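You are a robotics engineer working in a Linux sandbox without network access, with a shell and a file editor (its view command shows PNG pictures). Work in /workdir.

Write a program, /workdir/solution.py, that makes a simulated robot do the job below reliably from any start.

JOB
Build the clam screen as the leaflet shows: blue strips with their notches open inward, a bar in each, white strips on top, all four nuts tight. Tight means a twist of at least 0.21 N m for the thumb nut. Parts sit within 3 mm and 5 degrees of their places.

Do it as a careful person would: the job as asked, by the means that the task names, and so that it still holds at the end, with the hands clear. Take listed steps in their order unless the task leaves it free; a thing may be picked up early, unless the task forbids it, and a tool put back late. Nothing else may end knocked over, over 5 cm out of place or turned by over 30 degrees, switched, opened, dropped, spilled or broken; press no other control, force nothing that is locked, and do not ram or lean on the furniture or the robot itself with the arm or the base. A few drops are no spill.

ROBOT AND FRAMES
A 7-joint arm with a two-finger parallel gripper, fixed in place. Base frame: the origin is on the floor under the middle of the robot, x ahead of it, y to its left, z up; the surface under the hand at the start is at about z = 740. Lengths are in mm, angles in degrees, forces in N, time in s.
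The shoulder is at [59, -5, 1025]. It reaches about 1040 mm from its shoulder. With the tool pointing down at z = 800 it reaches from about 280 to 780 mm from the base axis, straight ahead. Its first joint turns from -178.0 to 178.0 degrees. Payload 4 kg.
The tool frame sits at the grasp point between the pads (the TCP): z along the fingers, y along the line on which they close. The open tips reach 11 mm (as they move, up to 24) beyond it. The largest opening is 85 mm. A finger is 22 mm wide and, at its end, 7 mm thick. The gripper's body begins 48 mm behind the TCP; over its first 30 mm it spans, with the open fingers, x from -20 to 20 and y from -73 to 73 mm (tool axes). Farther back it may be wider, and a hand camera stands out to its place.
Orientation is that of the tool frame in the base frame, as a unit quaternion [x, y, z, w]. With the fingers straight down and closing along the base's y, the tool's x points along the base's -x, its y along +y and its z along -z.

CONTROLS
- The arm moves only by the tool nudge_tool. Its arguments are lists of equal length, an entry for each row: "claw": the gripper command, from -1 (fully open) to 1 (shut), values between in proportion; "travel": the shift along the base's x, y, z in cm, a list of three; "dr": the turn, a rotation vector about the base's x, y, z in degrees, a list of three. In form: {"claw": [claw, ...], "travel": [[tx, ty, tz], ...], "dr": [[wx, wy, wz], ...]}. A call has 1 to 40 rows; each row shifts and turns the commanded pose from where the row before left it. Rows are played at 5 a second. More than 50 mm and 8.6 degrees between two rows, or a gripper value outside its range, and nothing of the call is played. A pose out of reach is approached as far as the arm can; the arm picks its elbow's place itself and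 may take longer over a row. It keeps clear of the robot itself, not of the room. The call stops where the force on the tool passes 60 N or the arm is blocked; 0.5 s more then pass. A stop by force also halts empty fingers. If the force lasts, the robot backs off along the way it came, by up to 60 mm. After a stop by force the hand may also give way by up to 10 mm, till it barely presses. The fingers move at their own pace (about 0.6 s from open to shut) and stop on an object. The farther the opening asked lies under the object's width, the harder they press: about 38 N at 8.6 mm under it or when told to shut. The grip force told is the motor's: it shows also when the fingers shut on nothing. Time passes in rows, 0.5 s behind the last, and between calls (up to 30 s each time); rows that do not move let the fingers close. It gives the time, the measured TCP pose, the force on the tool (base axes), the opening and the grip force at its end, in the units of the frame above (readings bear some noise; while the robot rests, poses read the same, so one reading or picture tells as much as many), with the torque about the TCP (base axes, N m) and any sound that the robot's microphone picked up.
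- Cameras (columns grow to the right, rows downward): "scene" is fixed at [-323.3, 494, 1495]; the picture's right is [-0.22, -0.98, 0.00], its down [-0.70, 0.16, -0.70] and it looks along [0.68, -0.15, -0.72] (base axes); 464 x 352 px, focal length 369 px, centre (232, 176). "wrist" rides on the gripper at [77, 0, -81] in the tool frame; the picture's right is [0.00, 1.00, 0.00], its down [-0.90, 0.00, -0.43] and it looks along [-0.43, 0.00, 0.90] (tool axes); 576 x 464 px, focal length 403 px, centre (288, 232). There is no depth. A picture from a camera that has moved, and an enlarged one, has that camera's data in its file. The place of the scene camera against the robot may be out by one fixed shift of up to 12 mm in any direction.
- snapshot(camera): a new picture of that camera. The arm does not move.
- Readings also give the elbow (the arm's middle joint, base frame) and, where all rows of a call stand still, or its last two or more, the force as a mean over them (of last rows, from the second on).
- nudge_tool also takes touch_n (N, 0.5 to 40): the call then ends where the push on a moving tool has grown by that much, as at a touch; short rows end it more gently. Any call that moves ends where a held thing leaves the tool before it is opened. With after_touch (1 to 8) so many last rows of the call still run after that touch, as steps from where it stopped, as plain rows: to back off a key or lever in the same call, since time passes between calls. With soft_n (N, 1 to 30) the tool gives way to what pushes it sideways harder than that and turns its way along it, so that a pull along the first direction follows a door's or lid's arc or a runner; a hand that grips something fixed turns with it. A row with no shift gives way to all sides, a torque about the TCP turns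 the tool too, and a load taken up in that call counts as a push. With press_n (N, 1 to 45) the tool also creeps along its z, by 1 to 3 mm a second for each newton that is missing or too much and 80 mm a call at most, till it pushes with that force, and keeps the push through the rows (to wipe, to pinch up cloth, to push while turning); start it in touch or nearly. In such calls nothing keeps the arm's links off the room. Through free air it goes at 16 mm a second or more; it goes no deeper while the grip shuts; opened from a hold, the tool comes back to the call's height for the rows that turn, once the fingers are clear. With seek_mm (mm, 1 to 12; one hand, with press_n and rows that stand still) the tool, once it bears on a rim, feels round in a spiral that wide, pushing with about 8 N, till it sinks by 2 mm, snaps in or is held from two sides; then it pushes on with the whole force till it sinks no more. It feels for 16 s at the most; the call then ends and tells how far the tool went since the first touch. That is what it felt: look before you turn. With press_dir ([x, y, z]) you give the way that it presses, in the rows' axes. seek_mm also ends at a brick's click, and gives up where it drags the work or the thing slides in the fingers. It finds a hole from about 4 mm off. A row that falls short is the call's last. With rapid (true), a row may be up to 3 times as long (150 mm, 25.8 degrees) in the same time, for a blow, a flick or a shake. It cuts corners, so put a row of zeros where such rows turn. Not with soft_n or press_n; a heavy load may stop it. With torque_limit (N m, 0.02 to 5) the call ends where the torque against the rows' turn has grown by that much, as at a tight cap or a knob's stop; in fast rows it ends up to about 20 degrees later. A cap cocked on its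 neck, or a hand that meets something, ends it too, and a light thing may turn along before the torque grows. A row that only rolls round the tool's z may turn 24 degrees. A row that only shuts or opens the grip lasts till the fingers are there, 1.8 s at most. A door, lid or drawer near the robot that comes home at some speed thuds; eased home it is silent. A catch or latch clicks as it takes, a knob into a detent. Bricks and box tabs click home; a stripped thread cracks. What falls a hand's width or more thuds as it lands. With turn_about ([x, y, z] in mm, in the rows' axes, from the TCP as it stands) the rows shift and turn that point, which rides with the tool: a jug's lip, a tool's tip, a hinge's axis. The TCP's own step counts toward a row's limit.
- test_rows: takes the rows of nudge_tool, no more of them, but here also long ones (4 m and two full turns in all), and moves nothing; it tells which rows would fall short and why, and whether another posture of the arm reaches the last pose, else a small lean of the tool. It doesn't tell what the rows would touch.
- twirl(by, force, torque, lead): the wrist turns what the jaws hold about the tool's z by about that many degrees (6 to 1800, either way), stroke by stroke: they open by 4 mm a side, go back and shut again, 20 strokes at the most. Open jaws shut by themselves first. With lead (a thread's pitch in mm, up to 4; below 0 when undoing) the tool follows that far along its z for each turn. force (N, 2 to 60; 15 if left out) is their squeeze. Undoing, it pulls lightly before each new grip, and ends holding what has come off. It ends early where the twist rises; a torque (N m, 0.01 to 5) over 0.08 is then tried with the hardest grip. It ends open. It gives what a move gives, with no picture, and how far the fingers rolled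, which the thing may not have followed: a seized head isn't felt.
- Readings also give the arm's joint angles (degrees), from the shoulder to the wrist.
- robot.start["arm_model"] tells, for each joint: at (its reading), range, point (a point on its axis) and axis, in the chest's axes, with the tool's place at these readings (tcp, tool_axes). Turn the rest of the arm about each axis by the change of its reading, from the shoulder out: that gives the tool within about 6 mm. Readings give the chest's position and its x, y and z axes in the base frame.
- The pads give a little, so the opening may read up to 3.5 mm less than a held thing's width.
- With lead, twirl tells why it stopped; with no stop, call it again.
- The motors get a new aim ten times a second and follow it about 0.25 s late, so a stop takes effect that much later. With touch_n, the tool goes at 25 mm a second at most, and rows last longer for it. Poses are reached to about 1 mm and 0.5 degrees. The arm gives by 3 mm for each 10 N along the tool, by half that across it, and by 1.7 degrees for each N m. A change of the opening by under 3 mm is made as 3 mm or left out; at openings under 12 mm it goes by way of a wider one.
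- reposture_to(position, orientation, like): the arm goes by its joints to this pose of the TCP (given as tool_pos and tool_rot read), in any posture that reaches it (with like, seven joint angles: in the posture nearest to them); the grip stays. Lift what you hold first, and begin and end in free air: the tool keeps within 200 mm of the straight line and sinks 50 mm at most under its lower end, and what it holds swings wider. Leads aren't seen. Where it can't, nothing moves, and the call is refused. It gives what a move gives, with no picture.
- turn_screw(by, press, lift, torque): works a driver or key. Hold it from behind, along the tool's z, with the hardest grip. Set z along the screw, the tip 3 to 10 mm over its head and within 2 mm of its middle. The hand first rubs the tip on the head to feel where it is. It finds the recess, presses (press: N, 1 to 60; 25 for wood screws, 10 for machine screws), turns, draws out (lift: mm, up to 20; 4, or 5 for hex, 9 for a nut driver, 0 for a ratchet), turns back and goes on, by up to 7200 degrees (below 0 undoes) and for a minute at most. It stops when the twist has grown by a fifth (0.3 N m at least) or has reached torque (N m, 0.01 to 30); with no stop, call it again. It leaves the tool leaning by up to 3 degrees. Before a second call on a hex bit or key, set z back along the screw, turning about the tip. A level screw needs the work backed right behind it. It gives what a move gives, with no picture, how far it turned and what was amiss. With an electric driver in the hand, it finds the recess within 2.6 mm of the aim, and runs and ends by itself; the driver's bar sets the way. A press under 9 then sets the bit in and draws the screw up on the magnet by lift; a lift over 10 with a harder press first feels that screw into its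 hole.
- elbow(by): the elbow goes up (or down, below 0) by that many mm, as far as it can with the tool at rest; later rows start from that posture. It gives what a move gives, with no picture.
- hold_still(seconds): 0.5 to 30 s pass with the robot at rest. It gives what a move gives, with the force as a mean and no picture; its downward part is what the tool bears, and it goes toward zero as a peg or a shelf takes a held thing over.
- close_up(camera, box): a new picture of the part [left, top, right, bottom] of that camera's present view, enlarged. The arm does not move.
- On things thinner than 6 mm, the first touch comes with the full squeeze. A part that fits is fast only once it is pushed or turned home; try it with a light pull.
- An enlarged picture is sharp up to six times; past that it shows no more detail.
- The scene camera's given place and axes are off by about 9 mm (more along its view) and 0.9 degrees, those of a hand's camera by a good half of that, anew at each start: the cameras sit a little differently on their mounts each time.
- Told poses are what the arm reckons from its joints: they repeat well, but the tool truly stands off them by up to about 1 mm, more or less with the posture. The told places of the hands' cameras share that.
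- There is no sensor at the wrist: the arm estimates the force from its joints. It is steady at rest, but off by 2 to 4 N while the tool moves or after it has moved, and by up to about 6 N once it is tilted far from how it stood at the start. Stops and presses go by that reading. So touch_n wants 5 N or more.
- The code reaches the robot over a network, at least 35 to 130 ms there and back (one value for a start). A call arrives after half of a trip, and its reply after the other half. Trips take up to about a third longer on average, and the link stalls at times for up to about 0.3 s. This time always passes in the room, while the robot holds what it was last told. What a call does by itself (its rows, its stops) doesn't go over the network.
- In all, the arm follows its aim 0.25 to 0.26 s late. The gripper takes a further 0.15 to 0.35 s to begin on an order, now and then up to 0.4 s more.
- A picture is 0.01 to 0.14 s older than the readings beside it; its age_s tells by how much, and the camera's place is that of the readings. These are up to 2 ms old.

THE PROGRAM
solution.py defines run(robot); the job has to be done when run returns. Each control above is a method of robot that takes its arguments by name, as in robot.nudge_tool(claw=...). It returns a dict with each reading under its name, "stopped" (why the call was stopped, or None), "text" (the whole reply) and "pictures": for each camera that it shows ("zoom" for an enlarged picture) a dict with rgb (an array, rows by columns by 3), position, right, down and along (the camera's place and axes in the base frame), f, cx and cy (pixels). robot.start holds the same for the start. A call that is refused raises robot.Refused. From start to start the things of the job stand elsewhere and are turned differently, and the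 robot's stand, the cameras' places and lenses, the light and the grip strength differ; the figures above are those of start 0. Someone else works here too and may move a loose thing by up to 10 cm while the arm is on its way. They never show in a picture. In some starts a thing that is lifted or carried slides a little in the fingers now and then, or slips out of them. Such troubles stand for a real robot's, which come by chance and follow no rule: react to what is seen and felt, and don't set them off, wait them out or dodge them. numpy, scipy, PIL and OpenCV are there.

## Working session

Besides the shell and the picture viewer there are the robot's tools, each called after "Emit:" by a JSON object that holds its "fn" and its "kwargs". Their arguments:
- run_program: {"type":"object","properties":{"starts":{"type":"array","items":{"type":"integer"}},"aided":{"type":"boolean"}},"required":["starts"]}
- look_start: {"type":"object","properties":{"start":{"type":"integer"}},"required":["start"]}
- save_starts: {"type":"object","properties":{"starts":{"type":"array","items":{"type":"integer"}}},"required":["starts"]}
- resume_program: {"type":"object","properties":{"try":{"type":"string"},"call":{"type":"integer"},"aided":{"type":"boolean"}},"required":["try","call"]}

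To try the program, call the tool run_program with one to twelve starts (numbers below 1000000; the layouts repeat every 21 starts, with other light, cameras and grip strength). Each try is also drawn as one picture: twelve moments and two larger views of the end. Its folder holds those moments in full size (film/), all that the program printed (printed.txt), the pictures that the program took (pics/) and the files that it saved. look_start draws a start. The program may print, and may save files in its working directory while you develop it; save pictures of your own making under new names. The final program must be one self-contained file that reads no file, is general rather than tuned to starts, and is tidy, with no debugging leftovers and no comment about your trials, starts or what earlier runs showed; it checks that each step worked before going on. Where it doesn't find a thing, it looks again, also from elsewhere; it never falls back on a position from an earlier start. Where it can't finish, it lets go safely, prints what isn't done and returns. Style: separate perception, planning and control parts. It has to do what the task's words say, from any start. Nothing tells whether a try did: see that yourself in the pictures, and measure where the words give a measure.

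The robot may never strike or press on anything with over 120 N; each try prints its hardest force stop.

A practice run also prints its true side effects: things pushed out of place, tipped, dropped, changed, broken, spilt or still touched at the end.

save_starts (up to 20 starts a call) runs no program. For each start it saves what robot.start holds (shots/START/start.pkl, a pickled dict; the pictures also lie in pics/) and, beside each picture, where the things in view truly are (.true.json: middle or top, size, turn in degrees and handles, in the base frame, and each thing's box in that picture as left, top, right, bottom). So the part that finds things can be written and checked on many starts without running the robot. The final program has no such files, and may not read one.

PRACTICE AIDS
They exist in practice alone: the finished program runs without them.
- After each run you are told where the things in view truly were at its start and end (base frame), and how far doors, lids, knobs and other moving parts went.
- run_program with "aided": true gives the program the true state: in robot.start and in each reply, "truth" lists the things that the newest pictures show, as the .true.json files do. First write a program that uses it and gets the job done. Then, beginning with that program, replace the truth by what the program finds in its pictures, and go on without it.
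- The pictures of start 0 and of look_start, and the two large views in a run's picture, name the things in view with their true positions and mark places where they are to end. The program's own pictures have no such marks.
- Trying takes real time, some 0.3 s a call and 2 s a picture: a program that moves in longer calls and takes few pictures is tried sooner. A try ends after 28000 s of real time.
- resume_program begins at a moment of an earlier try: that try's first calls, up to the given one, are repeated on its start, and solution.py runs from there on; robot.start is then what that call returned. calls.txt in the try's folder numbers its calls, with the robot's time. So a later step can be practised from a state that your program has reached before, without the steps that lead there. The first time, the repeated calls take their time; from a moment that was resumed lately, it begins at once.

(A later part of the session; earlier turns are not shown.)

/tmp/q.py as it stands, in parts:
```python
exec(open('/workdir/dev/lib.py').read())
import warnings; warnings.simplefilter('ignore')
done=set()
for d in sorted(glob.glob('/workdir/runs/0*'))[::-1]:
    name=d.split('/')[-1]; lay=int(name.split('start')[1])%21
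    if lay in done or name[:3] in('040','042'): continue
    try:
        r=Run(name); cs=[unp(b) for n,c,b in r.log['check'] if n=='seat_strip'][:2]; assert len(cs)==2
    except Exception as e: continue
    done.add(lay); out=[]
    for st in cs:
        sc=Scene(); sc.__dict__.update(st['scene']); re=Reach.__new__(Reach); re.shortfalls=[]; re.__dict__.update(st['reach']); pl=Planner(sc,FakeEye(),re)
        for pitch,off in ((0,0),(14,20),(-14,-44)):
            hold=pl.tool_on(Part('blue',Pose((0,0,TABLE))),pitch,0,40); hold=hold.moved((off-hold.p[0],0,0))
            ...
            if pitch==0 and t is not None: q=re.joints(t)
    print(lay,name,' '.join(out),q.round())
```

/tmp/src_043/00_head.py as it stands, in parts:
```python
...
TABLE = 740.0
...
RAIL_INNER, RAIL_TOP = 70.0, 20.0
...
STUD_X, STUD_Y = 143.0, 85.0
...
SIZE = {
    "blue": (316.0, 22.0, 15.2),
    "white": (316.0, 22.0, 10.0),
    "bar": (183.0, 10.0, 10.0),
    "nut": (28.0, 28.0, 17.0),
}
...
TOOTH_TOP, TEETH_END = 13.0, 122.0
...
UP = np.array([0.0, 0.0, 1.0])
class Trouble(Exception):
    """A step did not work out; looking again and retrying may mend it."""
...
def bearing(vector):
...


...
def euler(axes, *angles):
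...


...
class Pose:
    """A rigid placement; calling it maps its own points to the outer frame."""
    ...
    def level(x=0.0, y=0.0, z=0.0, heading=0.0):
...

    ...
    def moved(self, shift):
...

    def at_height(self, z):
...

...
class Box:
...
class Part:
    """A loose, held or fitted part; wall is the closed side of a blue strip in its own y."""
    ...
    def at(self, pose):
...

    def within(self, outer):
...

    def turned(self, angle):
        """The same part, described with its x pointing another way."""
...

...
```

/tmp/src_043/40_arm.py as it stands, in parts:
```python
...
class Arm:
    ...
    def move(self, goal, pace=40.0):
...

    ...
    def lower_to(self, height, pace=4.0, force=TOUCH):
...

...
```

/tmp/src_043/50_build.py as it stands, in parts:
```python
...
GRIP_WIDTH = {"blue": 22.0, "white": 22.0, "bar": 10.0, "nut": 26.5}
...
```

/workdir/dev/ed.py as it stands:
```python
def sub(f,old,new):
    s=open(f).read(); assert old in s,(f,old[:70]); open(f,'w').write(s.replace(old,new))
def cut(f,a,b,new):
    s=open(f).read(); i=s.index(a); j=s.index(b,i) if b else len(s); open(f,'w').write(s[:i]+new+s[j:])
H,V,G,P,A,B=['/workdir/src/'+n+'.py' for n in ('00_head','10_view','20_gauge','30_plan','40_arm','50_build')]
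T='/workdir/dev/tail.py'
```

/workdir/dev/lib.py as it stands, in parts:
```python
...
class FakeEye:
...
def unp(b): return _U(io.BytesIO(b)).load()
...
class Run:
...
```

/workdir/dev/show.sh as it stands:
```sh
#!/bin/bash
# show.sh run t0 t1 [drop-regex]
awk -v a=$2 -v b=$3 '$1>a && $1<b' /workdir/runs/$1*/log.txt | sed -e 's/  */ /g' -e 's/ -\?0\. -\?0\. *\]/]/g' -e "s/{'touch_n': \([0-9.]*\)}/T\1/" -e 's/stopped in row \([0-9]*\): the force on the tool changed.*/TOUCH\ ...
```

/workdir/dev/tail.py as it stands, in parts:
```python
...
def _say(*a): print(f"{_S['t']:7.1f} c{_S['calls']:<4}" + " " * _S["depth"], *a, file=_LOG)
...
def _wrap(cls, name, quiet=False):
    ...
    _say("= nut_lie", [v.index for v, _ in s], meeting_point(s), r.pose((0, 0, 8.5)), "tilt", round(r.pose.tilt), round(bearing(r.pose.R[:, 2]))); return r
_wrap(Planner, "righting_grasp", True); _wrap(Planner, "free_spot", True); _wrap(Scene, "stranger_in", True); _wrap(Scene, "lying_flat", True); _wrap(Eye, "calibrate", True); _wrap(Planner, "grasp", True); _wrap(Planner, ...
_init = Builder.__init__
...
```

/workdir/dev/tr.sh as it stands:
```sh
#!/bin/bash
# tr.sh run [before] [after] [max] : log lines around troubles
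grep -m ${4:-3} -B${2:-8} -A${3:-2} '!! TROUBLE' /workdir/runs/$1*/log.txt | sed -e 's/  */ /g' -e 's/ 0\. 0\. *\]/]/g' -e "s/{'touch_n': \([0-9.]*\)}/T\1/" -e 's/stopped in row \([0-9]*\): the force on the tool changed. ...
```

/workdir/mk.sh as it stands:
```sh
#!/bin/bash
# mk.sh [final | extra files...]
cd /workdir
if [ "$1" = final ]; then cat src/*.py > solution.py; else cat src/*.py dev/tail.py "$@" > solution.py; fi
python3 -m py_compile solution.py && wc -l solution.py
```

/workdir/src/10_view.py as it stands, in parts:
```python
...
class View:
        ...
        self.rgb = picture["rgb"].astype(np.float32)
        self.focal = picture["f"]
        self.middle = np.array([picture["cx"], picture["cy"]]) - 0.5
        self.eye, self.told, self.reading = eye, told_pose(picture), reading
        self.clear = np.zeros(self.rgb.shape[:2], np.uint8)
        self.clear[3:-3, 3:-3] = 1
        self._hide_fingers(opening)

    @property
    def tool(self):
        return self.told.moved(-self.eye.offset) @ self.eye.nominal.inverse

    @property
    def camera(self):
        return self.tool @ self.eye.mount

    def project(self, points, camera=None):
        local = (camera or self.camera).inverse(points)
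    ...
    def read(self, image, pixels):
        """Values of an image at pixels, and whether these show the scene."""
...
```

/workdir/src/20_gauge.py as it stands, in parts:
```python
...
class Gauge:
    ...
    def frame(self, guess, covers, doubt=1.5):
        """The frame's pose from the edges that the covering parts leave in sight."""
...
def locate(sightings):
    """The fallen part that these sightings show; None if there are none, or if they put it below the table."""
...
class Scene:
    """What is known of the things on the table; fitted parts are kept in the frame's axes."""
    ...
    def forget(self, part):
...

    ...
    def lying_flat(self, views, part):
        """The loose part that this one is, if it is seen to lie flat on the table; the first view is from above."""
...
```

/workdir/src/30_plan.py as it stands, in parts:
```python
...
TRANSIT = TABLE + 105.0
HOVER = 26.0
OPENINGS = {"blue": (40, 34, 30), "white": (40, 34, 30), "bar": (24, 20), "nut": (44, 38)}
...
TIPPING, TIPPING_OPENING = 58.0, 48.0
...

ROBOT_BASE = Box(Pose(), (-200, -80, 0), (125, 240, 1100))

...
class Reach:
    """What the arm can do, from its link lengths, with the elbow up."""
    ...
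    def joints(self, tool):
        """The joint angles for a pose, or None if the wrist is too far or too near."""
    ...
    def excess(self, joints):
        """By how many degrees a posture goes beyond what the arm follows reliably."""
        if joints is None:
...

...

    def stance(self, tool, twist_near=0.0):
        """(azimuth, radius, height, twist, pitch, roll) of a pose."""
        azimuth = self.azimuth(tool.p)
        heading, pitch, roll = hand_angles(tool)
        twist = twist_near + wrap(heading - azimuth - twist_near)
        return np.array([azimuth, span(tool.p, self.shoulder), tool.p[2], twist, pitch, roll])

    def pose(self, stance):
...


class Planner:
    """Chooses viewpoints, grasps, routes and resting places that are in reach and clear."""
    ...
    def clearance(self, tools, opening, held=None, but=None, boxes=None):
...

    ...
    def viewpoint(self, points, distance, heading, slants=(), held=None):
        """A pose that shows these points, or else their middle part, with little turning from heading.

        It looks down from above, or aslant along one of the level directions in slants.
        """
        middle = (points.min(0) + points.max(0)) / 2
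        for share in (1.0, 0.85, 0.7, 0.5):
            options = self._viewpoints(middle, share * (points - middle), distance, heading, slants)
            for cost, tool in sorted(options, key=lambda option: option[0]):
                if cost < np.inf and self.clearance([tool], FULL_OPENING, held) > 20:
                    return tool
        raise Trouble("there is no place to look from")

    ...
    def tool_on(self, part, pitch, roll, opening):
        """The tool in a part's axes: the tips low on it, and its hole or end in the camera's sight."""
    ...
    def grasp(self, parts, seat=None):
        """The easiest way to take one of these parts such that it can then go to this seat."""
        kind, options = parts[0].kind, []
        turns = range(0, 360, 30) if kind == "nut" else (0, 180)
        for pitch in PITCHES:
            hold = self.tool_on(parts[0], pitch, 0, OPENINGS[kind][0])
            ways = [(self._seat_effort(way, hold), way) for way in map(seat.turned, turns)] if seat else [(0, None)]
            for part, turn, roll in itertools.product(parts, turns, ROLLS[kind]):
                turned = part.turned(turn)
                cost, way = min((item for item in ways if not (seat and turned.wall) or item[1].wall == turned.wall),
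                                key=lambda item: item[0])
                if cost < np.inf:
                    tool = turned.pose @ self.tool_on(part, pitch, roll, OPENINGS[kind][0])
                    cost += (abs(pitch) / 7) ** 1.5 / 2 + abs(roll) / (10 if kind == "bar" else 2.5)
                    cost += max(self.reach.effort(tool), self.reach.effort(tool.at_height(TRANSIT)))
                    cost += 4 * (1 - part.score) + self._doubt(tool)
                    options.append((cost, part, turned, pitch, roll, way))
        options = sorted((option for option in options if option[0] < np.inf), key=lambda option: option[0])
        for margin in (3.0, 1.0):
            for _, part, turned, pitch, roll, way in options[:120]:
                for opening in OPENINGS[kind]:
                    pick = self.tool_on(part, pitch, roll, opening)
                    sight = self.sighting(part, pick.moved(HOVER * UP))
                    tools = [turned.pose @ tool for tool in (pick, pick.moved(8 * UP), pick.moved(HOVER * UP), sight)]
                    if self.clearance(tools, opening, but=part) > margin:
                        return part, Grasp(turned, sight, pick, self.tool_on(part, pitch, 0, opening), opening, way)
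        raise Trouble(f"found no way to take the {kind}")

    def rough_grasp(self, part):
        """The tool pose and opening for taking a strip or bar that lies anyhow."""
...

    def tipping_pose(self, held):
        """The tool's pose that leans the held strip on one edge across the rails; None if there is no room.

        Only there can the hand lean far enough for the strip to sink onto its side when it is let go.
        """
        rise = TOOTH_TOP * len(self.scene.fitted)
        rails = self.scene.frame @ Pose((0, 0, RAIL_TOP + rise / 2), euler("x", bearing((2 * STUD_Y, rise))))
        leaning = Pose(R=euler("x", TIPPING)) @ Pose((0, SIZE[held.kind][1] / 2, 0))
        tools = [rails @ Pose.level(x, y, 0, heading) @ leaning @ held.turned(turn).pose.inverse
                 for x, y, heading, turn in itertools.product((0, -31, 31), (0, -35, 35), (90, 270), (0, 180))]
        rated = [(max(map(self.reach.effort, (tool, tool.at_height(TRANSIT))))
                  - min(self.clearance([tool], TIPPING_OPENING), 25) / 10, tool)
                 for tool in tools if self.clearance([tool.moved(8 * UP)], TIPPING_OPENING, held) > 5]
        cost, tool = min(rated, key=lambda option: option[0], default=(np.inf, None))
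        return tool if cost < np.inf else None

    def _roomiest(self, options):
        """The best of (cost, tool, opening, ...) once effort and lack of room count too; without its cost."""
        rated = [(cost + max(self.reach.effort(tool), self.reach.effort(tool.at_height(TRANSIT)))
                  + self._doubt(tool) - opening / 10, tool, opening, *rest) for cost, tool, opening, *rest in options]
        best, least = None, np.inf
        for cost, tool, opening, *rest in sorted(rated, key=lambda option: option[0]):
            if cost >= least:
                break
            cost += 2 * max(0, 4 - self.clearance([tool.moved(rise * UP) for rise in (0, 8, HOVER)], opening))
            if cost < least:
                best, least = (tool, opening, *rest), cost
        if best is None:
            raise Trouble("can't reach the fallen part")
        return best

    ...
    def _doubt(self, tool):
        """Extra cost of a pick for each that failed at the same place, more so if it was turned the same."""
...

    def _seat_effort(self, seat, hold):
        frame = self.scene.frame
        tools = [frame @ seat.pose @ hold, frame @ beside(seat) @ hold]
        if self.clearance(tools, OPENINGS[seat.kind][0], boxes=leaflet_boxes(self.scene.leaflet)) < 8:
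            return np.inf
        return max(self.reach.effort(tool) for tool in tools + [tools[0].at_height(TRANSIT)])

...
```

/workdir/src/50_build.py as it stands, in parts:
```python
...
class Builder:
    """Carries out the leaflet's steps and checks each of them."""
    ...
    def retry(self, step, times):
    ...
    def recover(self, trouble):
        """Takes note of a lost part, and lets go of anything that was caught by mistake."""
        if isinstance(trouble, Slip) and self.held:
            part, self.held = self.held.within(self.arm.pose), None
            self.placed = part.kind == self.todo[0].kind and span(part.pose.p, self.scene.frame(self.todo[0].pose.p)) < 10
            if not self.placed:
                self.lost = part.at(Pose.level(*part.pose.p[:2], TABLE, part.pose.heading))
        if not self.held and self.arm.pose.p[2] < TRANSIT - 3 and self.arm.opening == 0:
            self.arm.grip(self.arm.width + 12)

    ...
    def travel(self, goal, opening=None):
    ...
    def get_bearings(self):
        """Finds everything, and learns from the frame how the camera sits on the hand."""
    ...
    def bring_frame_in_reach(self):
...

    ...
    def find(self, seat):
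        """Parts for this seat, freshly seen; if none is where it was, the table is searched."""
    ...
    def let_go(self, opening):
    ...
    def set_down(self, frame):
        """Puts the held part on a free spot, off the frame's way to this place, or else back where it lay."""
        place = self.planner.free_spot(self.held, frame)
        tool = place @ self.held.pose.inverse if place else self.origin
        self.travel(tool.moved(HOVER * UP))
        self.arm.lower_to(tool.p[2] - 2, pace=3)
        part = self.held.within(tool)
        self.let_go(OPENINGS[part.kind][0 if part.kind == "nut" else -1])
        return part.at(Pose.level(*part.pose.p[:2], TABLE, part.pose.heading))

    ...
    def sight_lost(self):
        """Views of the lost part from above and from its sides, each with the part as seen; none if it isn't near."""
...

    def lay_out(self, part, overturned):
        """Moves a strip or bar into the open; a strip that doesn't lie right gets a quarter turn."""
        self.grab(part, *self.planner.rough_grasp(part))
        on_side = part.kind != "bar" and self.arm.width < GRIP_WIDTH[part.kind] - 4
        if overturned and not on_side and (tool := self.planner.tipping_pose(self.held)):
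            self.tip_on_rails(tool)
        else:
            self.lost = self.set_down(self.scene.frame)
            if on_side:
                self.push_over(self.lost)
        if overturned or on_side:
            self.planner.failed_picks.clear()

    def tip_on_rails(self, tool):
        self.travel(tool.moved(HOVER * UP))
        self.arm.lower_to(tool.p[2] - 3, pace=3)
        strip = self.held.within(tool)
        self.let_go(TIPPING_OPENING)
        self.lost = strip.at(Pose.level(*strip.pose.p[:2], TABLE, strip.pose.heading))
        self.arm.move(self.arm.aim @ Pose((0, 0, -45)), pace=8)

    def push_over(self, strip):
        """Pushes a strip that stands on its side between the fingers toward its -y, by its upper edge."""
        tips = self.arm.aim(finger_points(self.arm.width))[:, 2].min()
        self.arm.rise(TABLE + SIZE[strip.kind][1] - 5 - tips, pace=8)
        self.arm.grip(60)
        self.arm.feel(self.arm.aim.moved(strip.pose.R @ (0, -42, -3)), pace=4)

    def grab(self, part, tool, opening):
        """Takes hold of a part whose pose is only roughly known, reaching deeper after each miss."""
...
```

```bash
cd /workdir && python - <<'E'
exec(open('/workdir/dev/ed.py').read())
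cut(P,'        tools = [rails @ Pose.level(x, y, 0, heading)','    def _roomiest','''        options = []
        for x, y, side, skew, turn in itertools.product((0, -31, 31, -62, 62), (0, -25, 25), (90, 270),
                                                        (0, -15, 15, -30, 30, -40, 40), (0, 180)):
            tool = rails @ Pose.level(x, y, 0, side + skew) @ leaning @ held.turned(turn).pose.inverse
            effort = max(self.reach.effort(tool), self.reach.effort(tool.at_height(TRANSIT)))
            options.append((effort + abs(skew) / 10 + np.hypot(x, y) / 50, tool))
        return next((tool for cost, tool in sorted(options, key=lambda option: option[0])
                     if cost < np.inf and self.clearance([tool.moved(8 * UP)], TIPPING_OPENING, held) > 6
                     and self.clearance([tool], TIPPING_OPENING) > 6), None)

''')
E
sed -i 's/print(lay,name,/print(lay,round(wrap(t.heading-sc.frame.heading-90,180)) if t else "",/' /tmp/q.py; time python /tmp/q.py
```

```text
5  e1.3c28z6 e2.0c33z2 e0.9c11z2 None None None [29. 77.  0. 47. 50. 91. 42.]
12  e0.9c28z6 e1.6c33z2 e0.3c11z2 None None None [10. 67.  0. 73. 40. 87. 61.]
17  e1.4c28z6 e2.0c33z2 e0.9c11z2 None None None [ 68.  76.   0.  49. -50.  90. -42.]
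11  e1.3c28z6 e2.1c33z2 e0.8c11z2 None None None [ 77.  70.   0.  64. -49.  85. -51.]
10  e1.2c28z6 e2.0c33z2 e0.6c11z2 None None None [ 77.  67.   0.  73. -46.  83. -57.]
9  None None None None None None [ 77.  67.   0.  73. -46.  83. -57.]
4  e1.3c28z6 e1.9c33z2 e0.8c11z2 None None None [ 73.  76.   0.  49. -48.  91. -44.]
7  e0.7c28z6 e1.0c33z2 e0.3c11z2 None None None [ 49.  65.   0.  79. -37.  86. -66.]
19  None None None None None None [ 49.  65.   0.  79. -37.  86. -66.]
18  e0.8c28z6 e1.2c33z2 e0.3c11z2 None None None [ 40.  67.   0.  75. -38.  87. -63.]
16  e1.2c28z6 e1.9c33z2 e0.6c11z2 None None None [ 79.  70.   0.  65. -46.  87. -53.]
15  e1.3c28z6 e2.1c33z2 e0.7c11z2 None None None [15. 69.  0. 68. 48. 84. 53.]
14  e0.9c28z6 e1.5c33z2 e0.3c11z2 None None None [ 86.  71.   0.  61. -40.  93. -56.]
3  e1.0c28z6 e1.5c33z2 e0.5c11z2 None None None [ 78.  67.   0.  74. -43.  85. -59.]
0  e1.3c28z6 e2.1c33z2 e0.7c11z2 None None None [ 72.  69.   0.  68. -48.  84. -53.]
6  e1.2c28z6 e1.8c33z2 e1.1c11z2 None None None [14. 78.  0. 44. 47. 95. 43.]
1  e1.3c28z6 e2.0c33z2 e0.9c11z2 None None None [ 65.  74.   0.  54. -49.  88. -45.]
8  e1.2c28z6 e1.8c33z2 e1.1c11z2 None None None [ 81.  78.   0.  43. -47.  96. -43.]
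2  e1.2c28z6 e1.9c33z2 e0.6c11z2 None None None [ 79.  69.   0.  66. -46.  86. -54.]
13  e1.1c25z6 e1.2c10z2 e2.1c23z2 None None None [ 37.  64.   0.  83. -43.  80. -64.]
real	0m19.692s
user	0m19.765s
sys	0m0.058s
```

```bash
cd /workdir && sed -i 's/tool.moved(8 \* UP)\], TIPPING_OPENING, held) > 6/tool.moved(12 * UP)], TIPPING_OPENING, held) > 6/' src/30_plan.py && cat > /tmp/q2.py <<'E'
exec(open('/workdir/dev/lib.py').read())
import warnings; warnings.simplefilter('ignore')
for name in ('032_start135','030_start481'):
    r=Run(name); st=[unp(b) for n,c,b in r.log['check'] if n=='seat_strip'][0]
    sc=Scene(); sc.__dict__.update(st['scene']); re=Reach.__new__(Reach); re.shortfalls=[]; re.__dict__.update(st['reach']); pl=Planner(sc,FakeEye(),re)
    for pitch in (0,20):
      hold=pl.tool_on(Part('blue',Pose((0,0,TABLE))),pitch,0,40); hold=hold.moved((-hold.p[0],0,0)); held=Part('blue',hold.inverse); L=[]
      for heading,turn,x,y in itertools.product((50,60,75,90,105,120,130,230,240,255,270,285,300,310),(0,180),(-93,-62,-31,0,31,62),(-25,0,25)):
        t=sc.frame@Pose((x,y,20))@Pose.level(0,0,0,heading)@Pose(R=euler('x',58))@Pose((0,11,0))@held.turned(turn).pose.inverse
        q=re.joints(t)
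        if q is not None: L.append((round(re.excess(q)),heading,turn,x,y,q.round(),round(pl.clearance([t.moved(12*UP)],48,held),1),round(pl.clearance([t],48),1)))
      L=[l for l in L if l[-1]>3 and l[-2]>3]; L.sort(key=lambda l:l[0]); print(name,pitch)
      for l in L[:4]: print(*l)
E
python /tmp/q2.py
```

```text
032_start135 0
18 105 0 -93 -25 [ 51.  86.   0.  25. -16. 126. 107.] 5.5 37.4
18 105 0 -93 0 [ 53.  86.   0.  24. -14. 126. 105.] 10.2 19.7
18 105 180 -93 -25 [ 51.  86.   0.  25. -16. 126. -73.] 5.5 37.4
18 105 180 -93 0 [ 53.  86.   0.  24. -14. 126. -75.] 10.2 19.7
032_start135 20
3 105 180 -93 -25 [ 59.  79.   0.  44. -28. 111. -75.] 5.5 22.6
12 75 0 -93 25 [ 35.  83.   0.  34.  22. 120.  79.] 5.5 22.6
12 105 180 -62 -25 [ 59.  85.   0.  28. -30. 120. -70.] 12.0 22.6
15 90 180 -93 -25 [ 53.  85.   0.  28. -21. 123. -79.] 12.0 28.1
030_start481 0
9 60 0 -62 25 [ 45.  84.   0.  29.  29. 117.  58.] 3.3 17.7
9 60 180 -62 25 [  45.   84.    0.   29.   29.  117. -122.] 3.3 17.7
13 75 0 -93 0 [ 49.  83.   0.  30.  19. 121.  69.] 10.2 19.7
13 75 180 -93 0 [  49.   83.    0.   30.   19.  121. -111.] 10.2 19.7
030_start481 20
0 75 0 -93 25 [ 43.  76.   0.  50.  32. 105.  72.] 5.5 22.6
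4 75 0 -62 25 [ 43.  81.   0.  37.  34. 112.  68.] 12.0 22.6
10 90 0 -93 0 [ 46.  83.   0.  34.  24. 118.  77.] 12.0 24.5
10 90 0 -93 25 [ 48.  83.   0.  34.  26. 118.  75.] 12.0 28.1
```

```bash
cd /workdir && python - <<'E'
exec(open('/workdir/dev/ed.py').read())
cut(P,'    def tipping_pose(self','    def _roomiest','''    def tipping_pose(self, held):
        """The tool's pose that leans the held strip on one edge, across the rails and a blue strip fitted there.

        Only so high off the table can the hand lean far enough for the strip to sink onto its side when let go.
        """
        rise, options = TOOTH_TOP * len(self.scene.fitted), []
        rails = self.scene.frame @ Pose((0, 0, RAIL_TOP + rise / 2), euler("x", bearing((2 * STUD_Y, rise))))
        leaning = Pose(R=euler("x", TIPPING)) @ Pose((0, SIZE[held.kind][1] / 2, 0))
        for x, y, side, skew, turn in itertools.product((0, -31, 31, -62, 62), (0, -25, 25), (90, 270),
                                                        (0, -15, 15, -30, 30), (0, 180)):
            tool = rails @ Pose.level(x, y, 0, side + skew) @ leaning @ held.turned(turn).pose.inverse
            options.append((self.reach.effort_over(tool) + abs(skew) / 10 + np.hypot(x, y) / 50, tool))
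        for _, tool in cheapest_first(options):
            if min(self.clearance([tool], TIPPING_OPENING), self.clearance([tool.moved(12 * UP)], 0, held)) > 6:
                return tool
        raise Trouble("there is no room to turn the blue strip over")

''')
sub(P,'''ROBOT_BASE = Box(''','''def cheapest_first(options):
    """The possible ones of some (cost, ...) options, in order."""
    return sorted((option for option in options if option[0] < np.inf), key=lambda option: option[0])


ROBOT_BASE = Box(''')
sub(P,'''    def stance(self, tool''','''    def effort_over(self, tool):
        """The effort of a pose or of the one at carrying height over it, whichever is more."""
        return max(self.effort(tool), self.effort(tool.at_height(TRANSIT)))

    def stance(self, tool''')
sub(P,'''            for cost, tool in sorted(options, key=lambda option: option[0]):
                if cost < np.inf and self.clearance(''','''            for _, tool in cheapest_first(options):
                if self.clearance(''')
sub(P,'cost += max(self.reach.effort(tool), self.reach.effort(tool.at_height(TRANSIT)))\n                    cost += 4 * (1 - part.score) + self._doubt(tool)','cost += self.reach.effort_over(tool) + 4 * (1 - part.score) + self._doubt(tool)')
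sub(P,'''        options = sorted((option for option in options if option[0] < np.inf), key=lambda option: option[0])
        for margin in (3.0, 1.0):
            for _, part, turned, pitch, roll, way in options[:120]:''','''        for margin in (3.0, 1.0):
            for _, part, turned, pitch, roll, way in cheapest_first(options)[:120]:''')
sub(P,'''        rated = [(cost + max(self.reach.effort(tool), self.reach.effort(tool.at_height(TRANSIT)))
                  + self._doubt(tool) - opening / 10, tool, opening, *rest) for cost, tool, opening, *rest in options]''','''        rated = [(cost + self.reach.effort_over(tool) + self._doubt(tool) - opening / 10, tool, opening, *rest)
                 for cost, tool, opening, *rest in options]''')
sub(P,'in sorted(rated, key=lambda option: option[0]):','in cheapest_first(rated):')
sub(P,'return max(self.reach.effort(tool) for tool in tools + [tools[0].at_height(TRANSIT)])','return max(self.reach.effort_over(tools[0]), self.reach.effort(tools[1]))')
cut(B,'    def lay_out(self','    def push_over','''    def lay_out(self, part, overturned):
        """Moves a strip or bar into the open; a strip that doesn't lie right gets a quarter turn."""
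        self.grab(part, *self.planner.rough_grasp(part))
        if part.kind != "bar" and self.arm.width < GRIP_WIDTH[part.kind] - 4:
            self.lost = self.set_down(self.scene.frame)
            self.push_over(self.lost)
        elif overturned:
            self.tip_on_rails()
        else:
            self.lost = self.set_down(self.scene.frame)

    def tip_on_rails(self):
        """Leaves the held strip lying on its side across the frame."""
        tool = self.planner.tipping_pose(self.held)
        self.travel(tool.moved(HOVER * UP))
        self.arm.lower_to(tool.p[2] - 3, pace=3)
        self.lost = self.held.within(tool).on_table()
        self.let_go(TIPPING_OPENING)
        self.arm.move(self.arm.aim @ Pose((0, 0, -45)), pace=8)

''')
sub(H,'''    @property
    def overturned(self):''','''    def on_table(self):
        """The same part, lying level on the table below."""
        return self.at(Pose.level(*self.pose.p[:2], TABLE, self.pose.heading))

    @property
    def overturned(self):''')
sub(B,'self.lost = part.at(Pose.level(*part.pose.p[:2], TABLE, part.pose.heading))','self.lost = part.on_table()')
sub(B,'''        part = self.held.within(tool)
        self.let_go(OPENINGS[part.kind][0 if part.kind == "nut" else -1])
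        return part.at(Pose.level(*part.pose.p[:2], TABLE, part.pose.heading))''','''        part = self.held.within(tool).on_table()
        self.let_go(OPENINGS[part.kind][0 if part.kind == "nut" else -1])
        return part''')
E
grep -n "failed_picks\|misses_on" src/*.py | cut -c1-170
```

```text
src/30_plan.py:154:        self.failed_picks = []
src/30_plan.py:262:            return not part.overturned and self.misses_on(part) < 2 and bool(self.grasp([part], seat))
src/30_plan.py:384:    def misses_on(self, part):
src/30_plan.py:386:        return sum(part.box.distance(np.r_[failed.p[:2], part.axis[:, 2].mean()]) < 12 for failed in self.failed_picks)
src/30_plan.py:391:                   for failed in self.failed_picks if span(tool.p, failed.p) < 18)
src/50_build.py:193:                self.lost = max(strangers, key=lambda part: part.score - 0.1 * self.planner.misses_on(part))
src/50_build.py:202:            self.lost = min(parts, key=self.planner.misses_on)
src/50_build.py:213:            self.planner.failed_picks.append(grasp.part.pose @ grasp.pick)
src/50_build.py:339:        deeper = min(1 + 3 * self.planner.misses_on(part), room)
src/50_build.py:340:        self.planner.failed_picks.append(tool)
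```

```bash
cd /workdir && python - <<'E'
exec(open('/workdir/dev/ed.py').read())
sub(B,'''        else:
            self.lost = self.set_down(self.scene.frame)

    def tip_on_rails''','''        else:
            self.lost = self.set_down(self.scene.frame)
        self.planner.failed_picks.clear()

    def tip_on_rails''')
sub(T,'_wrap(Planner, "righting_grasp", True);','_wrap(Planner, "righting_grasp", True); _wrap(Planner, "tipping_pose", True);')
E
cat > /tmp/x14.py <<'E'

def _turn(self, n):
    if self.held: self.lost = self.set_down(self.scene.frame)
    s = self.sight_lost(); p = locate(s)
    flat = self.scene.lying_flat([v for v, _ in s], p)
    _say("EXP state", n, flat and flat.wall)
    self.lay_out(p.turned(180) if n == 1 else p, True)
def _build(self):
    self.get_bearings()
    self.bring_frame_in_reach()
    for k in range(2):
        self.lost = self.find(self.todo[0])[0]; self.scene.forget(self.lost)
        for n in range(2):
            self.retry(lambda: _turn(self, n), 3)
        _say("EXP real")
        self.retry(self.fit, 5)
        self.scene.fitted.append(self.todo.pop(0)); self.placed = False
Builder.build = _build
E
./mk.sh /tmp/x14.py
```

```text
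2333 solution.py
```

Emit:
{"fn": "run_program", "kwargs": {"starts": [130,133,136,138], "aided": true}}

```text
start 130: the program ran to its end; ended at 449 s after 257 calls; force stops 0; side effects: none; picture: runs/044_start130/film.png
truly, at the start (base frame, mm): screen frame middle [452.0, 437.0, 769.0], turned -45.0 degrees; steel bar middle [199.0, 780.0, 750.0], turned -62.0 degrees; steel bar middle [210.0, 752.0, 750.0], turned -62.0 degrees; steel bar middle [226.0, 727.0, 750.0], turned -62.0 degrees; steel bar middle [243.0, 702.0, 750.0], turned -62.0 degrees; steel bar middle [258.0, 676.0, 750.0], turned -62.0 degrees; steel bar middle [270.0, 648.0, 750.0], turned -62.0 degrees; steel bar middle [281.0, 620.0, 750.0], turned -62.0 degrees; steel bar middle [297.0, 595.0, 750.0], turned -62.0 degrees; notched strip middle [639.0, 258.0, 748.0], turned 49.0 degrees; clamp strip middle [701.0, 172.0, 745.0], turned 46.0 degrees; notched strip middle [662.0, 194.0, 748.0], turned 44.0 degrees; clamp strip middle [763.0, 101.0, 745.0], turned 52.0 degrees; thumb nut middle [290.0, 353.0, 748.0], turned -142.0 degrees; thumb nut middle [205.0, 468.0, 748.0], turned 107.0 degrees; thumb nut middle [435.0, 202.0, 748.0], turned 89.0 degrees
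truly, at the end (base frame, mm): screen frame middle [452.0, 437.0, 769.0], turned -45.0 degrees; steel bar middle [281.0, 620.0, 750.0], turned -62.0 degrees; steel bar middle [297.0, 595.0, 750.0], turned -62.0 degrees; notched strip middle [513.0, 498.0, 768.0], turned -45.0 degrees; clamp strip middle [701.0, 171.0, 745.0], turned 46.0 degrees; notched strip middle [392.0, 376.0, 768.0], turned 135.0 degrees; clamp strip middle [763.0, 101.0, 745.0], turned 52.0 degrees; thumb nut middle [290.0, 353.0, 748.0], turned -142.0 degrees; thumb nut middle [205.0, 468.0, 748.0], turned 107.0 degrees; thumb nut middle [435.0, 202.0, 748.0], turned 89.0 degrees; thumb nut middle [350.0, 309.0, 748.0], turned -58.0 degrees
troubles: 0

start 133: the program ran to its end; ended at 453 s after 259 calls; force stops 0; side effects: none; picture: runs/044_start133/film.png
truly, at the start (base frame, mm): screen frame middle [450.0, 149.0, 769.0], turned -87.0 degrees; steel bar middle [521.0, 592.0, 750.0], turned -83.0 degrees; steel bar middle [522.0, 562.0, 750.0], turned -83.0 degrees; steel bar middle [527.0, 532.0, 750.0], turned -83.0 degrees; steel bar middle [534.0, 503.0, 750.0], turned -83.0 degrees; steel bar middle [538.0, 473.0, 750.0], turned -83.0 degrees; steel bar middle [538.0, 443.0, 750.0], turned -83.0 degrees; steel bar middle [539.0, 413.0, 750.0], turned -83.0 degrees; steel bar middle [545.0, 383.0, 750.0], turned -83.0 degrees; notched strip middle [455.0, -75.0, 748.0], turned 1.0 degrees; clamp strip middle [428.0, -175.0, 745.0], turned 1.0 degrees; notched strip middle [452.0, -124.0, 748.0], turned 0.0 degrees; clamp strip middle [559.0, -356.0, 745.0], turned 20.0 degrees; thumb nut middle [390.0, 403.0, 748.0], turned 152.0 degrees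; thumb nut middle [264.0, -97.0, 748.0], turned -2.0 degrees; thumb nut middle [336.0, 389.0, 748.0], turned -99.0 degrees
truly, at the end (base frame, mm): screen frame middle [448.0, 150.0, 769.0], turned -86.0 degrees; steel bar middle [521.0, 592.0, 750.0], turned -83.0 degrees; steel bar middle [522.0, 562.0, 750.0], turned -83.0 degrees; steel bar middle [527.0, 532.0, 750.0], turned -83.0 degrees; steel bar middle [534.0, 503.0, 750.0], turned -83.0 degrees; steel bar middle [538.0, 473.0, 750.0], turned -83.0 degrees; steel bar middle [538.0, 443.0, 750.0], turned -83.0 degrees; steel bar middle [539.0, 413.0, 750.0], turned -83.0 degrees; steel bar middle [545.0, 383.0, 750.0], turned -83.0 degrees; notched strip middle [534.0, 155.0, 768.0], turned -86.0 degrees; clamp strip middle [428.0, -175.0, 745.0], turned 1.0 degrees; notched strip middle [363.0, 144.0, 768.0], turned 94.0 degrees; clamp strip middle [559.0, -356.0, 745.0], turned 20.0 degrees; thumb nut middle [390.0, 403.0, 748.0], turned 152.0 degrees; thumb nut middle [264.0, -97.0, 748.0], turned -2.0 degrees; thumb nut middle [336.0, 389.0, 748.0], turned -99.0 degrees
troubles: 0

start 136: the program ran to its end; ended at 423 s after 256 calls; force stops 0; side effects: none; picture: runs/044_start136/film.png
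truly, at the start (base frame, mm): screen frame middle [389.0, 370.0, 769.0], turned -47.0 degrees; steel bar middle [83.0, 682.0, 750.0], turned -23.0 degrees; steel bar middle [109.0, 668.0, 750.0], turned -23.0 degrees; steel bar middle [137.0, 657.0, 750.0], turned -23.0 degrees; steel bar middle [166.0, 648.0, 750.0], turned -23.0 degrees; steel bar middle [194.0, 637.0, 750.0], turned -23.0 degrees; steel bar middle [220.0, 622.0, 750.0], turned -23.0 degrees; steel bar middle [247.0, 608.0, 750.0], turned -23.0 degrees; steel bar middle [275.0, 597.0, 750.0], turned -23.0 degrees; notched strip middle [499.0, 195.0, 748.0], turned 47.0 degrees; clamp strip middle [572.0, 97.0, 745.0], turned 38.0 degrees; notched strip middle [509.0, 133.0, 748.0], turned 47.0 degrees; clamp strip middle [725.0, 31.0, 745.0], turned 57.0 degrees; thumb nut middle [212.0, 329.0, 748.0], turned -146.0 degrees; thumb nut middle [151.0, 440.0, 748.0], turned 177.0 degrees; thumb nut middle [349.0, 206.0, 748.0], turned 77.0 degrees
truly, at the end (base frame, mm): screen frame middle [388.0, 372.0, 769.0], turned -46.0 degrees; steel bar middle [83.0, 682.0, 750.0], turned -23.0 degrees; steel bar middle [109.0, 668.0, 750.0], turned -23.0 degrees; steel bar middle [137.0, 657.0, 750.0], turned -23.0 degrees; steel bar middle [166.0, 648.0, 750.0], turned -23.0 degrees; steel bar middle [194.0, 637.0, 750.0], turned -23.0 degrees; steel bar middle [220.0, 622.0, 750.0], turned -23.0 degrees; steel bar middle [247.0, 608.0, 750.0], turned -23.0 degrees; steel bar middle [275.0, 597.0, 750.0], turned -23.0 degrees; notched strip middle [326.0, 313.0, 768.0], turned 134.0 degrees; clamp strip middle [572.0, 97.0, 745.0], turned 38.0 degrees; notched strip middle [450.0, 431.0, 768.0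], turned -46.0 degrees; clamp strip middle [725.0, 31.0, 745.0], turned 57.0 degrees; thumb nut middle [212.0, 329.0, 748.0], turned -146.0 degrees; thumb nut middle [151.0, 440.0, 748.0], turned 177.0 degrees; thumb nut middle [349.0, 206.0, 748.0], turned 77.0 degrees
troubles: 0

start 138: the program ran to its end; ended at 469 s after 285 calls; force stops 0; side effects: none; picture: runs/044_start138/film.png
truly, at the start (base frame, mm): screen frame middle [426.0, 282.0, 769.0], turned -40.0 degrees; steel bar middle [147.0, 625.0, 750.0], turned -77.0 degrees; steel bar middle [151.0, 595.0, 750.0], turned -77.0 degrees; steel bar middle [159.0, 566.0, 750.0], turned -77.0 degrees; steel bar middle [169.0, 538.0, 750.0], turned -77.0 degrees; steel bar middle [177.0, 509.0, 750.0], turned -77.0 degrees; steel bar middle [181.0, 479.0, 750.0], turned -77.0 degrees; steel bar middle [186.0, 449.0, 750.0], turned -77.0 degrees; steel bar middle [194.0, 421.0, 750.0], turned -77.0 degrees; notched strip middle [657.0, 171.0, 748.0], turned 46.0 degrees; clamp strip middle [684.0, 73.0, 745.0], turned -126.0 degrees; notched strip middle [778.0, -79.0, 748.0], turned 51.0 degrees; clamp strip middle [713.0, 9.0, 745.0], turned 46.0 degrees; thumb nut middle [183.0, 274.0, 748.0], turned 11.0 degrees; thumb nut middle [515.0, 39.0, 748.0], turned 166.0 degrees; thumb nut middle [263.0, 202.0, 748.0], turned 149.0 degrees
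truly, at the end (base frame, mm): screen frame middle [427.0, 284.0, 769.0], turned -40.0 degrees; steel bar middle [147.0, 625.0, 750.0], turned -77.0 degrees; steel bar middle [151.0, 595.0, 750.0], turned -77.0 degrees; steel bar middle [159.0, 566.0, 750.0], turned -77.0 degrees; steel bar middle [169.0, 538.0, 750.0], turned -77.0 degrees; steel bar middle [177.0, 509.0, 750.0], turned -77.0 degrees; steel bar middle [181.0, 479.0, 750.0], turned -77.0 degrees; steel bar middle [186.0, 449.0, 750.0], turned -77.0 degrees; steel bar middle [194.0, 421.0, 750.0], turned -77.0 degrees; notched strip middle [482.0, 349.0, 768.0], turned -39.0 degrees; clamp strip middle [684.0, 73.0, 745.0], turned -126.0 degrees; notched strip middle [373.0, 217.0, 768.0], turned 140.0 degrees; clamp strip middle [713.0, 9.0, 745.0], turned 46.0 degrees; thumb nut middle [183.0, 274.0, 748.0], turned 11.0 degrees; thumb nut middle [515.0, 39.0, 748.0], turned 166.0 degrees; thumb nut middle [263.0, 202.0, 748.0], turned 149.0 degrees
troubles: 1
```

```bash
cd /workdir; for r in runs/044*; do echo "== $r"; sed -e 's/  */ /g' $r/log.txt | awk '/EXP/{printf "\n%s ",$0; next} /> tip_on_rails/{printf "TIP "} /> push_over/{printf "PUSH "} /> set_down/{printf "DOWN "} /> grab/{printf "GRAB "} /= wall_side/{printf "wall%s ",$6} /> seat_strip/{printf "SEAT "} /TROUBLE/{printf "[%s] ",$0} END{print ""}'; done; dev/tr.sh 044_start138 10 2
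```

```text
== runs/044_start130
wall1 wall1 
 121.3 c67 EXP state 0 1 GRAB TIP 
 155.5 c86 EXP state 1 None GRAB TIP 
 177.6 c96 EXP real GRAB DOWN wall1 wall1 SEAT wall1 wall1 
 288.8 c168 EXP state 0 1 GRAB TIP 
 322.9 c187 EXP state 1 None GRAB TIP 
 344.5 c197 EXP real GRAB DOWN wall1 wall1 SEAT 
== runs/044_start133
wall1 wall1 
 115.0 c66 EXP state 0 1 GRAB TIP 
 153.9 c86 EXP state 1 None GRAB TIP 
 174.6 c96 EXP real GRAB DOWN wall1 wall1 SEAT wall1 wall1 
 283.2 c165 EXP state 0 1 GRAB TIP 
 318.8 c184 EXP state 1 None GRAB TIP 
 339.8 c194 EXP real GRAB DOWN wall1 wall1 SEAT 
== runs/044_start136
wall1 wall1 
 111.2 c67 EXP state 0 1 GRAB TIP 
 144.8 c87 EXP state 1 None GRAB TIP 
 165.6 c97 EXP real GRAB DOWN wall1 wall1 SEAT wall1 wall1 
 279.5 c168 EXP state 0 1 GRAB TIP 
 310.7 c187 EXP state 1 None GRAB TIP 
 331.3 c197 EXP real GRAB DOWN wall1 wall1 SEAT 
== runs/044_start138
wall1 wall1 
 107.9 c66 EXP state 0 1 GRAB TIP 
 141.5 c85 EXP state 1 None GRAB TIP 
 162.5 c95 EXP real GRAB DOWN wall1 wall1 [ 221.3 c136 !! TROUBLE line_up pic33 the part slipped out of the fingers] wall1 wall1 SEAT wall1 wall1 
 319.7 c196 EXP state 0 1 GRAB TIP 
 353.0 c215 EXP state 1 None GRAB TIP 
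 373.8 c225 EXP real GRAB DOWN wall1 wall1 SEAT 
 210.5 c128 > pick [blue[777.76 -78.58 740. 51.]w1] blue[ 0. 85. 20. 0.]w1 
 210.5 c128 = grasp pic32 [blue[777.76 -78.58 740. 51.]w1,pick[68.2 0. 24.97][-0. -0. 0.] o40]
 210.5 c128 > close_on pick[68.2 0. 24.97][-0. -0. 0.] o40 
 215.1 c130 . nudge 17 [733.8, -132.2, 790.9] F [-0.2, -0.4, 0.4] w 40.3 q [-7, 67, 15, 41, -15, 74, -112] 
 215.1 c131 = part pic33 [ 778.28 -78.27 740.09 -128.91 0. -0. ]
 216.8 c132 . nudge 5 T8.0 [735.4, -131.8, 764.7] F [0.6, 0.2, 1.2] w 40.3 q [-7, 69, 15, 41, -15, 71, -112] 
 218.2 c133 . nudge 1 [735.3, -131.8, 764.6] F [0.7, 0.0, 1.2] w 22.1 q [-7, 69, 15, 41, -15, 72, -112] 
 219.8 c134 . nudge 5 [735.3, -131.6, 788.8] F [0.1, -0.5, -0.8] w 22.1 q [-7, 67, 15, 40, -15, 74, -112] 
 219.8 c134 > line_up 
 221.3 c136 . nudge 17 [710.4, -66.4, 845.1] F [0.6, 0.1, 0.5] w 0.0 q [-1, 58, 12, 51, -10, 73, -105] stopped in row 4: the held thing left the tool; the commanded pose is now the measured 
 221.3 c136 !! TROUBLE line_up pic33 the part slipped out of the fingers
 221.3 c136 > recover the part slipped out of the fingers 
 221.3 c136 > fit 1
```

```bash
cd /workdir && W=170 dev/show.sh 044_start136 111 152 notching; ls runs/044_start136/film runs/044_start136/pics | head -60 | tr '\n' ' '
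```

```text
 111.2 . nudge 24 [446.6, 260.8, 1005.2] F [-0.5, 0.6, -1.4] w 85.2 
 111.2 = triangulate [(19, 0.91), (20, 0.85), (21, 0.86)] blue[496.74 193.53 738.3 47.21 -0.12 0. ]w0 [5.58 6.21] truth [(3, [499.0, 195.0, 748.0], 47.0)]
 111.2 = wall_side pic21 1
 111.2 = lying_flat pic21 blue[499.7 195.81 740. 47.13]w1
 111.2 EXP state 0 1
 111.2 > lay_out blue[ 496.74 193.53 738.3 -132.79 0.12 0. ]w0 True 
 111.2 > grab blue[ 496.74 193.53 738.3 -132.79 0.12 0. ]w0 [496.71 193.49 763.26 47.21 -0.12 180. ] 34 
 115.9 . nudge 13 [496.5, 193.5, 844.8] F [-0.9, 1.2, -1.9] w 34.5 
 120.7 . nudge 21 T8.0 [497.1, 193.7, 763.3] F [-0.6, 0.3, -1.3] w 34.5 
 121.8 . nudge 1 [497.3, 193.6, 764.1] F [-1.3, 1.2, 0.0] w 22.0 
 123.6 . nudge 6 [497.4, 193.6, 793.7] F [-1.7, 1.4, -4.1] w 22.0 
 123.6 > tip_on_rails 
 123.6 = tipping_pose pic21 [378.34 383.59 783.31 43.6 0.1 122.11]
 126.9 . nudge 13 [378.0, 383.6, 809.0] F [0.1, 3.5, -2.1] w 22.0 
 129.4 . nudge 10 T8.0 [379.0, 384.1, 781.7] F [0.2, 1.8, 3.7] w 22.0 
 131.2 . nudge 1 [379.0, 384.1, 781.7] F [0.5, 2.1, 0.9] w 48.4 
 133.4 . nudge 8 [351.7, 411.8, 804.4] F [0.7, 1.1, -3.4] w 48.4 
 137.8 . nudge 17 [418.9, 322.6, 1187.7] F [-1.4, -0.6, -2.0] w 85.2 
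 139.5 . repos 0 {'position': [418.9690769887875, 322.68026846079056, 1187.9542613891983], 'like': [32.413240004075085, 24.317915231546532, 0.0, 51.18757894928153, 15.486
 142.1 . nudge 7 [472.7, 255.5, 998.7] F [-0.4, 1.4, -2.2] w 85.2 
 144.8 . nudge 9 [351.7, 438.9, 1022.9] F [-1.6, 1.2, -1.6] w 85.2 
 144.8 = triangulate [(22, 0.89), (23, 0.92), (24, 0.81)] blue[400.87 370.41 756.39 43.78 0.15 0. ]w0 [24.4 23.59] truth [(4, [399.0, 367.0, 768.0], 43.0)]
 144.8 = lying_flat pic24 None
 144.8 EXP state 1 None
 144.8 > lay_out blue[400.87 370.41 756.39 43.78 0.15 0. ]w0 True 
 144.8 > grab blue[400.87 370.41 756.39 43.78 0.15 0. ]w0 [400.92 370.45 781.36 43.78 0.15 180. ] 40 
 149.8 . nudge 13 [401.1, 369.9, 845.0] F [-1.2, -0.5, -2.2] w 39.6 
runs/044_start136/film: 00_0s.png 01_19s.png 02_46s.png 03_64s.png 04_102s.png 05_138s.png 06_163s.png 07_207s.png 08_245s.png 09_294s.png 10_364s.png 11_423s.png  runs/044_start136/pics: 000_scene.json 000_scene.png 000_wrist.json 000_wrist.png 005_wrist.json 005_wrist.png 009_wrist.json 009_wrist.png 013_wrist.json 013_wrist.png 016_wrist.json 016_wrist.png 019_wrist.json 019_wrist.png 024_wrist.json 024_wrist.png 028_wrist.json 028_wrist.png 031_wrist.json 031_wrist.png 035_wrist.json 035_wrist.png 039_wrist.json 039_wrist.png 043_wrist.json 043_wrist.png 047_wrist.json 047_wrist.png 051_wrist.json 051_wrist.png 054_wrist.json 054_wrist.png 058_wrist.json 058_wrist.png 062_wrist.json 062_wrist.png 065_wrist.json 065_wrist.png 070_wrist.json 070_wrist.png 075_wrist.json 075_wrist.png 078_wrist.json 078_wrist.png 082_wrist.json 
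```

```bash
cd /workdir && cat > /tmp/x14.py <<'E'

def _turn(self, n):
    global TIPPING
    if self.held: self.lost = self.set_down(self.scene.frame)
    s = self.sight_lost(); p = locate(s)
    flat = self.scene.lying_flat([v for v, _ in s], p)
    _say("EXP state", n, flat and flat.wall)
    keep, TIPPING = TIPPING, 68.0
    try: self.lay_out(p.turned(180) if n == 1 else p, True)
    finally: TIPPING = keep
def _probe(self):
    global TIPPING
    hold = self.planner.tool_on(Part("blue", Pose((0, 0, TABLE))), 0, 0, 40); held = Part("blue", hold.moved((-hold.p[0], 0, 0)).inverse)
    keep = TIPPING
    for TIPPING in (58.0, 66.0):
        tool = self.planner.tipping_pose(held)
        for opening in (22, 48):
            self.travel(tool.at_height(TRANSIT), opening); self.arm.lower_to(tool.p[2] - 20, pace=3, force=6)
            _say("EXP probe", TIPPING, opening, round(tool.p[2] - self.arm.pose.p[2], 1))
    TIPPING = keep
def _build(self):
    self.get_bearings()
    self.bring_frame_in_reach()
    try: _probe(self)
    except Trouble as e: _say("EXP probe failed", e)
    for k in range(2):
        self.lost = self.find(self.todo[0])[0]; self.scene.forget(self.lost)
        for n in range(2):
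            self.retry(lambda: _turn(self, n), 3)
        _say("EXP real")
        self.retry(self.fit, 5)
        self.scene.fitted.append(self.todo.pop(0)); self.placed = False
Builder.build = _build
E
./mk.sh /tmp/x14.py; cat > dev/exp.sh <<'E'
for r in /workdir/runs/$1*; do echo "== $r"; sed -e 's/  */ /g' $r/log.txt | awk '/EXP/{printf "\n%s ",$0; next} /> tip_on_rails/{printf "TIP "} /> push_over/{printf "PUSH "} /> set_down/{printf "DOWN "} /> grab/{printf "GRAB "} /> right_nut/{printf "NUT "} /= wall_side/{printf "wall%s ",$6} /> seat_/{printf "SEAT "} /TROUBLE/{printf "[%s] ",$0} END{print ""}'; done
E
chmod +x dev/exp.sh
```

```text
2348 solution.py
```

Emit:
{"fn": "run_program", "kwargs": {"starts": [133,136], "aided": true}}

```text
start 133: the program ran to its end; ended at 2017 s after 1203 calls; force stops 0; side effects: none; picture: runs/045_start133/film.png
truly, at the start (base frame, mm): screen frame middle [450.0, 149.0, 769.0], turned -87.0 degrees; steel bar middle [521.0, 592.0, 750.0], turned -83.0 degrees; steel bar middle [522.0, 562.0, 750.0], turned -83.0 degrees; steel bar middle [527.0, 532.0, 750.0], turned -83.0 degrees; steel bar middle [534.0, 503.0, 750.0], turned -83.0 degrees; steel bar middle [538.0, 473.0, 750.0], turned -83.0 degrees; steel bar middle [538.0, 443.0, 750.0], turned -83.0 degrees; steel bar middle [539.0, 413.0, 750.0], turned -83.0 degrees; steel bar middle [545.0, 383.0, 750.0], turned -83.0 degrees; notched strip middle [455.0, -75.0, 748.0], turned 1.0 degrees; clamp strip middle [428.0, -175.0, 745.0], turned 1.0 degrees; notched strip middle [452.0, -124.0, 748.0], turned 0.0 degrees; clamp strip middle [559.0, -356.0, 745.0], turned 20.0 degrees; thumb nut middle [390.0, 403.0, 748.0], turned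 152.0 degrees; thumb nut middle [264.0, -97.0, 748.0], turned -2.0 degrees; thumb nut middle [336.0, 389.0, 748.0], turned -99.0 degrees
truly, at the end (base frame, mm): screen frame middle [448.0, 149.0, 769.0], turned -87.0 degrees; steel bar middle [521.0, 592.0, 750.0], turned -83.0 degrees; steel bar middle [522.0, 562.0, 750.0], turned -83.0 degrees; steel bar middle [527.0, 532.0, 750.0], turned -83.0 degrees; steel bar middle [534.0, 503.0, 750.0], turned -83.0 degrees; steel bar middle [538.0, 473.0, 750.0], turned -83.0 degrees; steel bar middle [538.0, 443.0, 750.0], turned -83.0 degrees; steel bar middle [539.0, 413.0, 750.0], turned -83.0 degrees; steel bar middle [545.0, 383.0, 750.0], turned -83.0 degrees; notched strip middle [696.0, 315.0, 751.0], turned 62.0 degrees; clamp strip middle [428.0, -175.0, 745.0], turned 1.0 degrees; notched strip middle [363.0, 144.0, 768.0], turned 93.0 degrees; clamp strip middle [559.0, -356.0, 745.0], turned 20.0 degrees; thumb nut middle [390.0, 403.0, 748.0], turned 152.0 degrees; thumb nut middle [264.0, -97.0, 748.0], turned -2.0 degrees; thumb nut middle [336.0, 389.0, 748.0], turned -99.0 degrees
Not finished: the blue part lies awkwardly. Still to fit: blue, bar, bar, bar, bar, bar, bar, bar, bar, white, white, nut, nut, nut, nut.
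troubles: 6

start 136: the program ran to its end; ended at 2177 s after 1310 calls; force stops 0; side effects: none; picture: runs/045_start136/film.png
truly, at the start (base frame, mm): screen frame middle [389.0, 370.0, 769.0], turned -47.0 degrees; steel bar middle [83.0, 682.0, 750.0], turned -23.0 degrees; steel bar middle [109.0, 668.0, 750.0], turned -23.0 degrees; steel bar middle [137.0, 657.0, 750.0], turned -23.0 degrees; steel bar middle [166.0, 648.0, 750.0], turned -23.0 degrees; steel bar middle [194.0, 637.0, 750.0], turned -23.0 degrees; steel bar middle [220.0, 622.0, 750.0], turned -23.0 degrees; steel bar middle [247.0, 608.0, 750.0], turned -23.0 degrees; steel bar middle [275.0, 597.0, 750.0], turned -23.0 degrees; notched strip middle [499.0, 195.0, 748.0], turned 47.0 degrees; clamp strip middle [572.0, 97.0, 745.0], turned 38.0 degrees; notched strip middle [509.0, 133.0, 748.0], turned 47.0 degrees; clamp strip middle [725.0, 31.0, 745.0], turned 57.0 degrees; thumb nut middle [212.0, 329.0, 748.0], turned -146.0 degrees; thumb nut middle [151.0, 440.0, 748.0], turned 177.0 degrees; thumb nut middle [349.0, 206.0, 748.0], turned 77.0 degrees
truly, at the end (base frame, mm): screen frame middle [388.0, 372.0, 769.0], turned -46.0 degrees; steel bar middle [83.0, 682.0, 750.0], turned -23.0 degrees; steel bar middle [109.0, 668.0, 750.0], turned -23.0 degrees; steel bar middle [137.0, 657.0, 750.0], turned -23.0 degrees; steel bar middle [166.0, 648.0, 750.0], turned -23.0 degrees; steel bar middle [194.0, 637.0, 750.0], turned -23.0 degrees; steel bar middle [220.0, 622.0, 750.0], turned -23.0 degrees; steel bar middle [247.0, 608.0, 750.0], turned -23.0 degrees; steel bar middle [275.0, 597.0, 750.0], turned -23.0 degrees; notched strip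 middle [638.0, 225.0, 751.0], turned 30.0 degrees; clamp strip middle [572.0, 97.0, 745.0], turned 38.0 degrees; notched strip middle [326.0, 312.0, 768.0], turned 134.0 degrees; clamp strip middle [725.0, 31.0, 745.0], turned 57.0 degrees; thumb nut middle [212.0, 329.0, 748.0], turned -146.0 degrees; thumb nut middle [151.0, 440.0, 748.0], turned 177.0 degrees; thumb nut middle [349.0, 206.0, 748.0], turned 77.0 degrees
Not finished: the blue part lies awkwardly. Still to fit: blue, bar, bar, bar, bar, bar, bar, bar, bar, white, white, nut, nut, nut, nut.
troubles: 5
```

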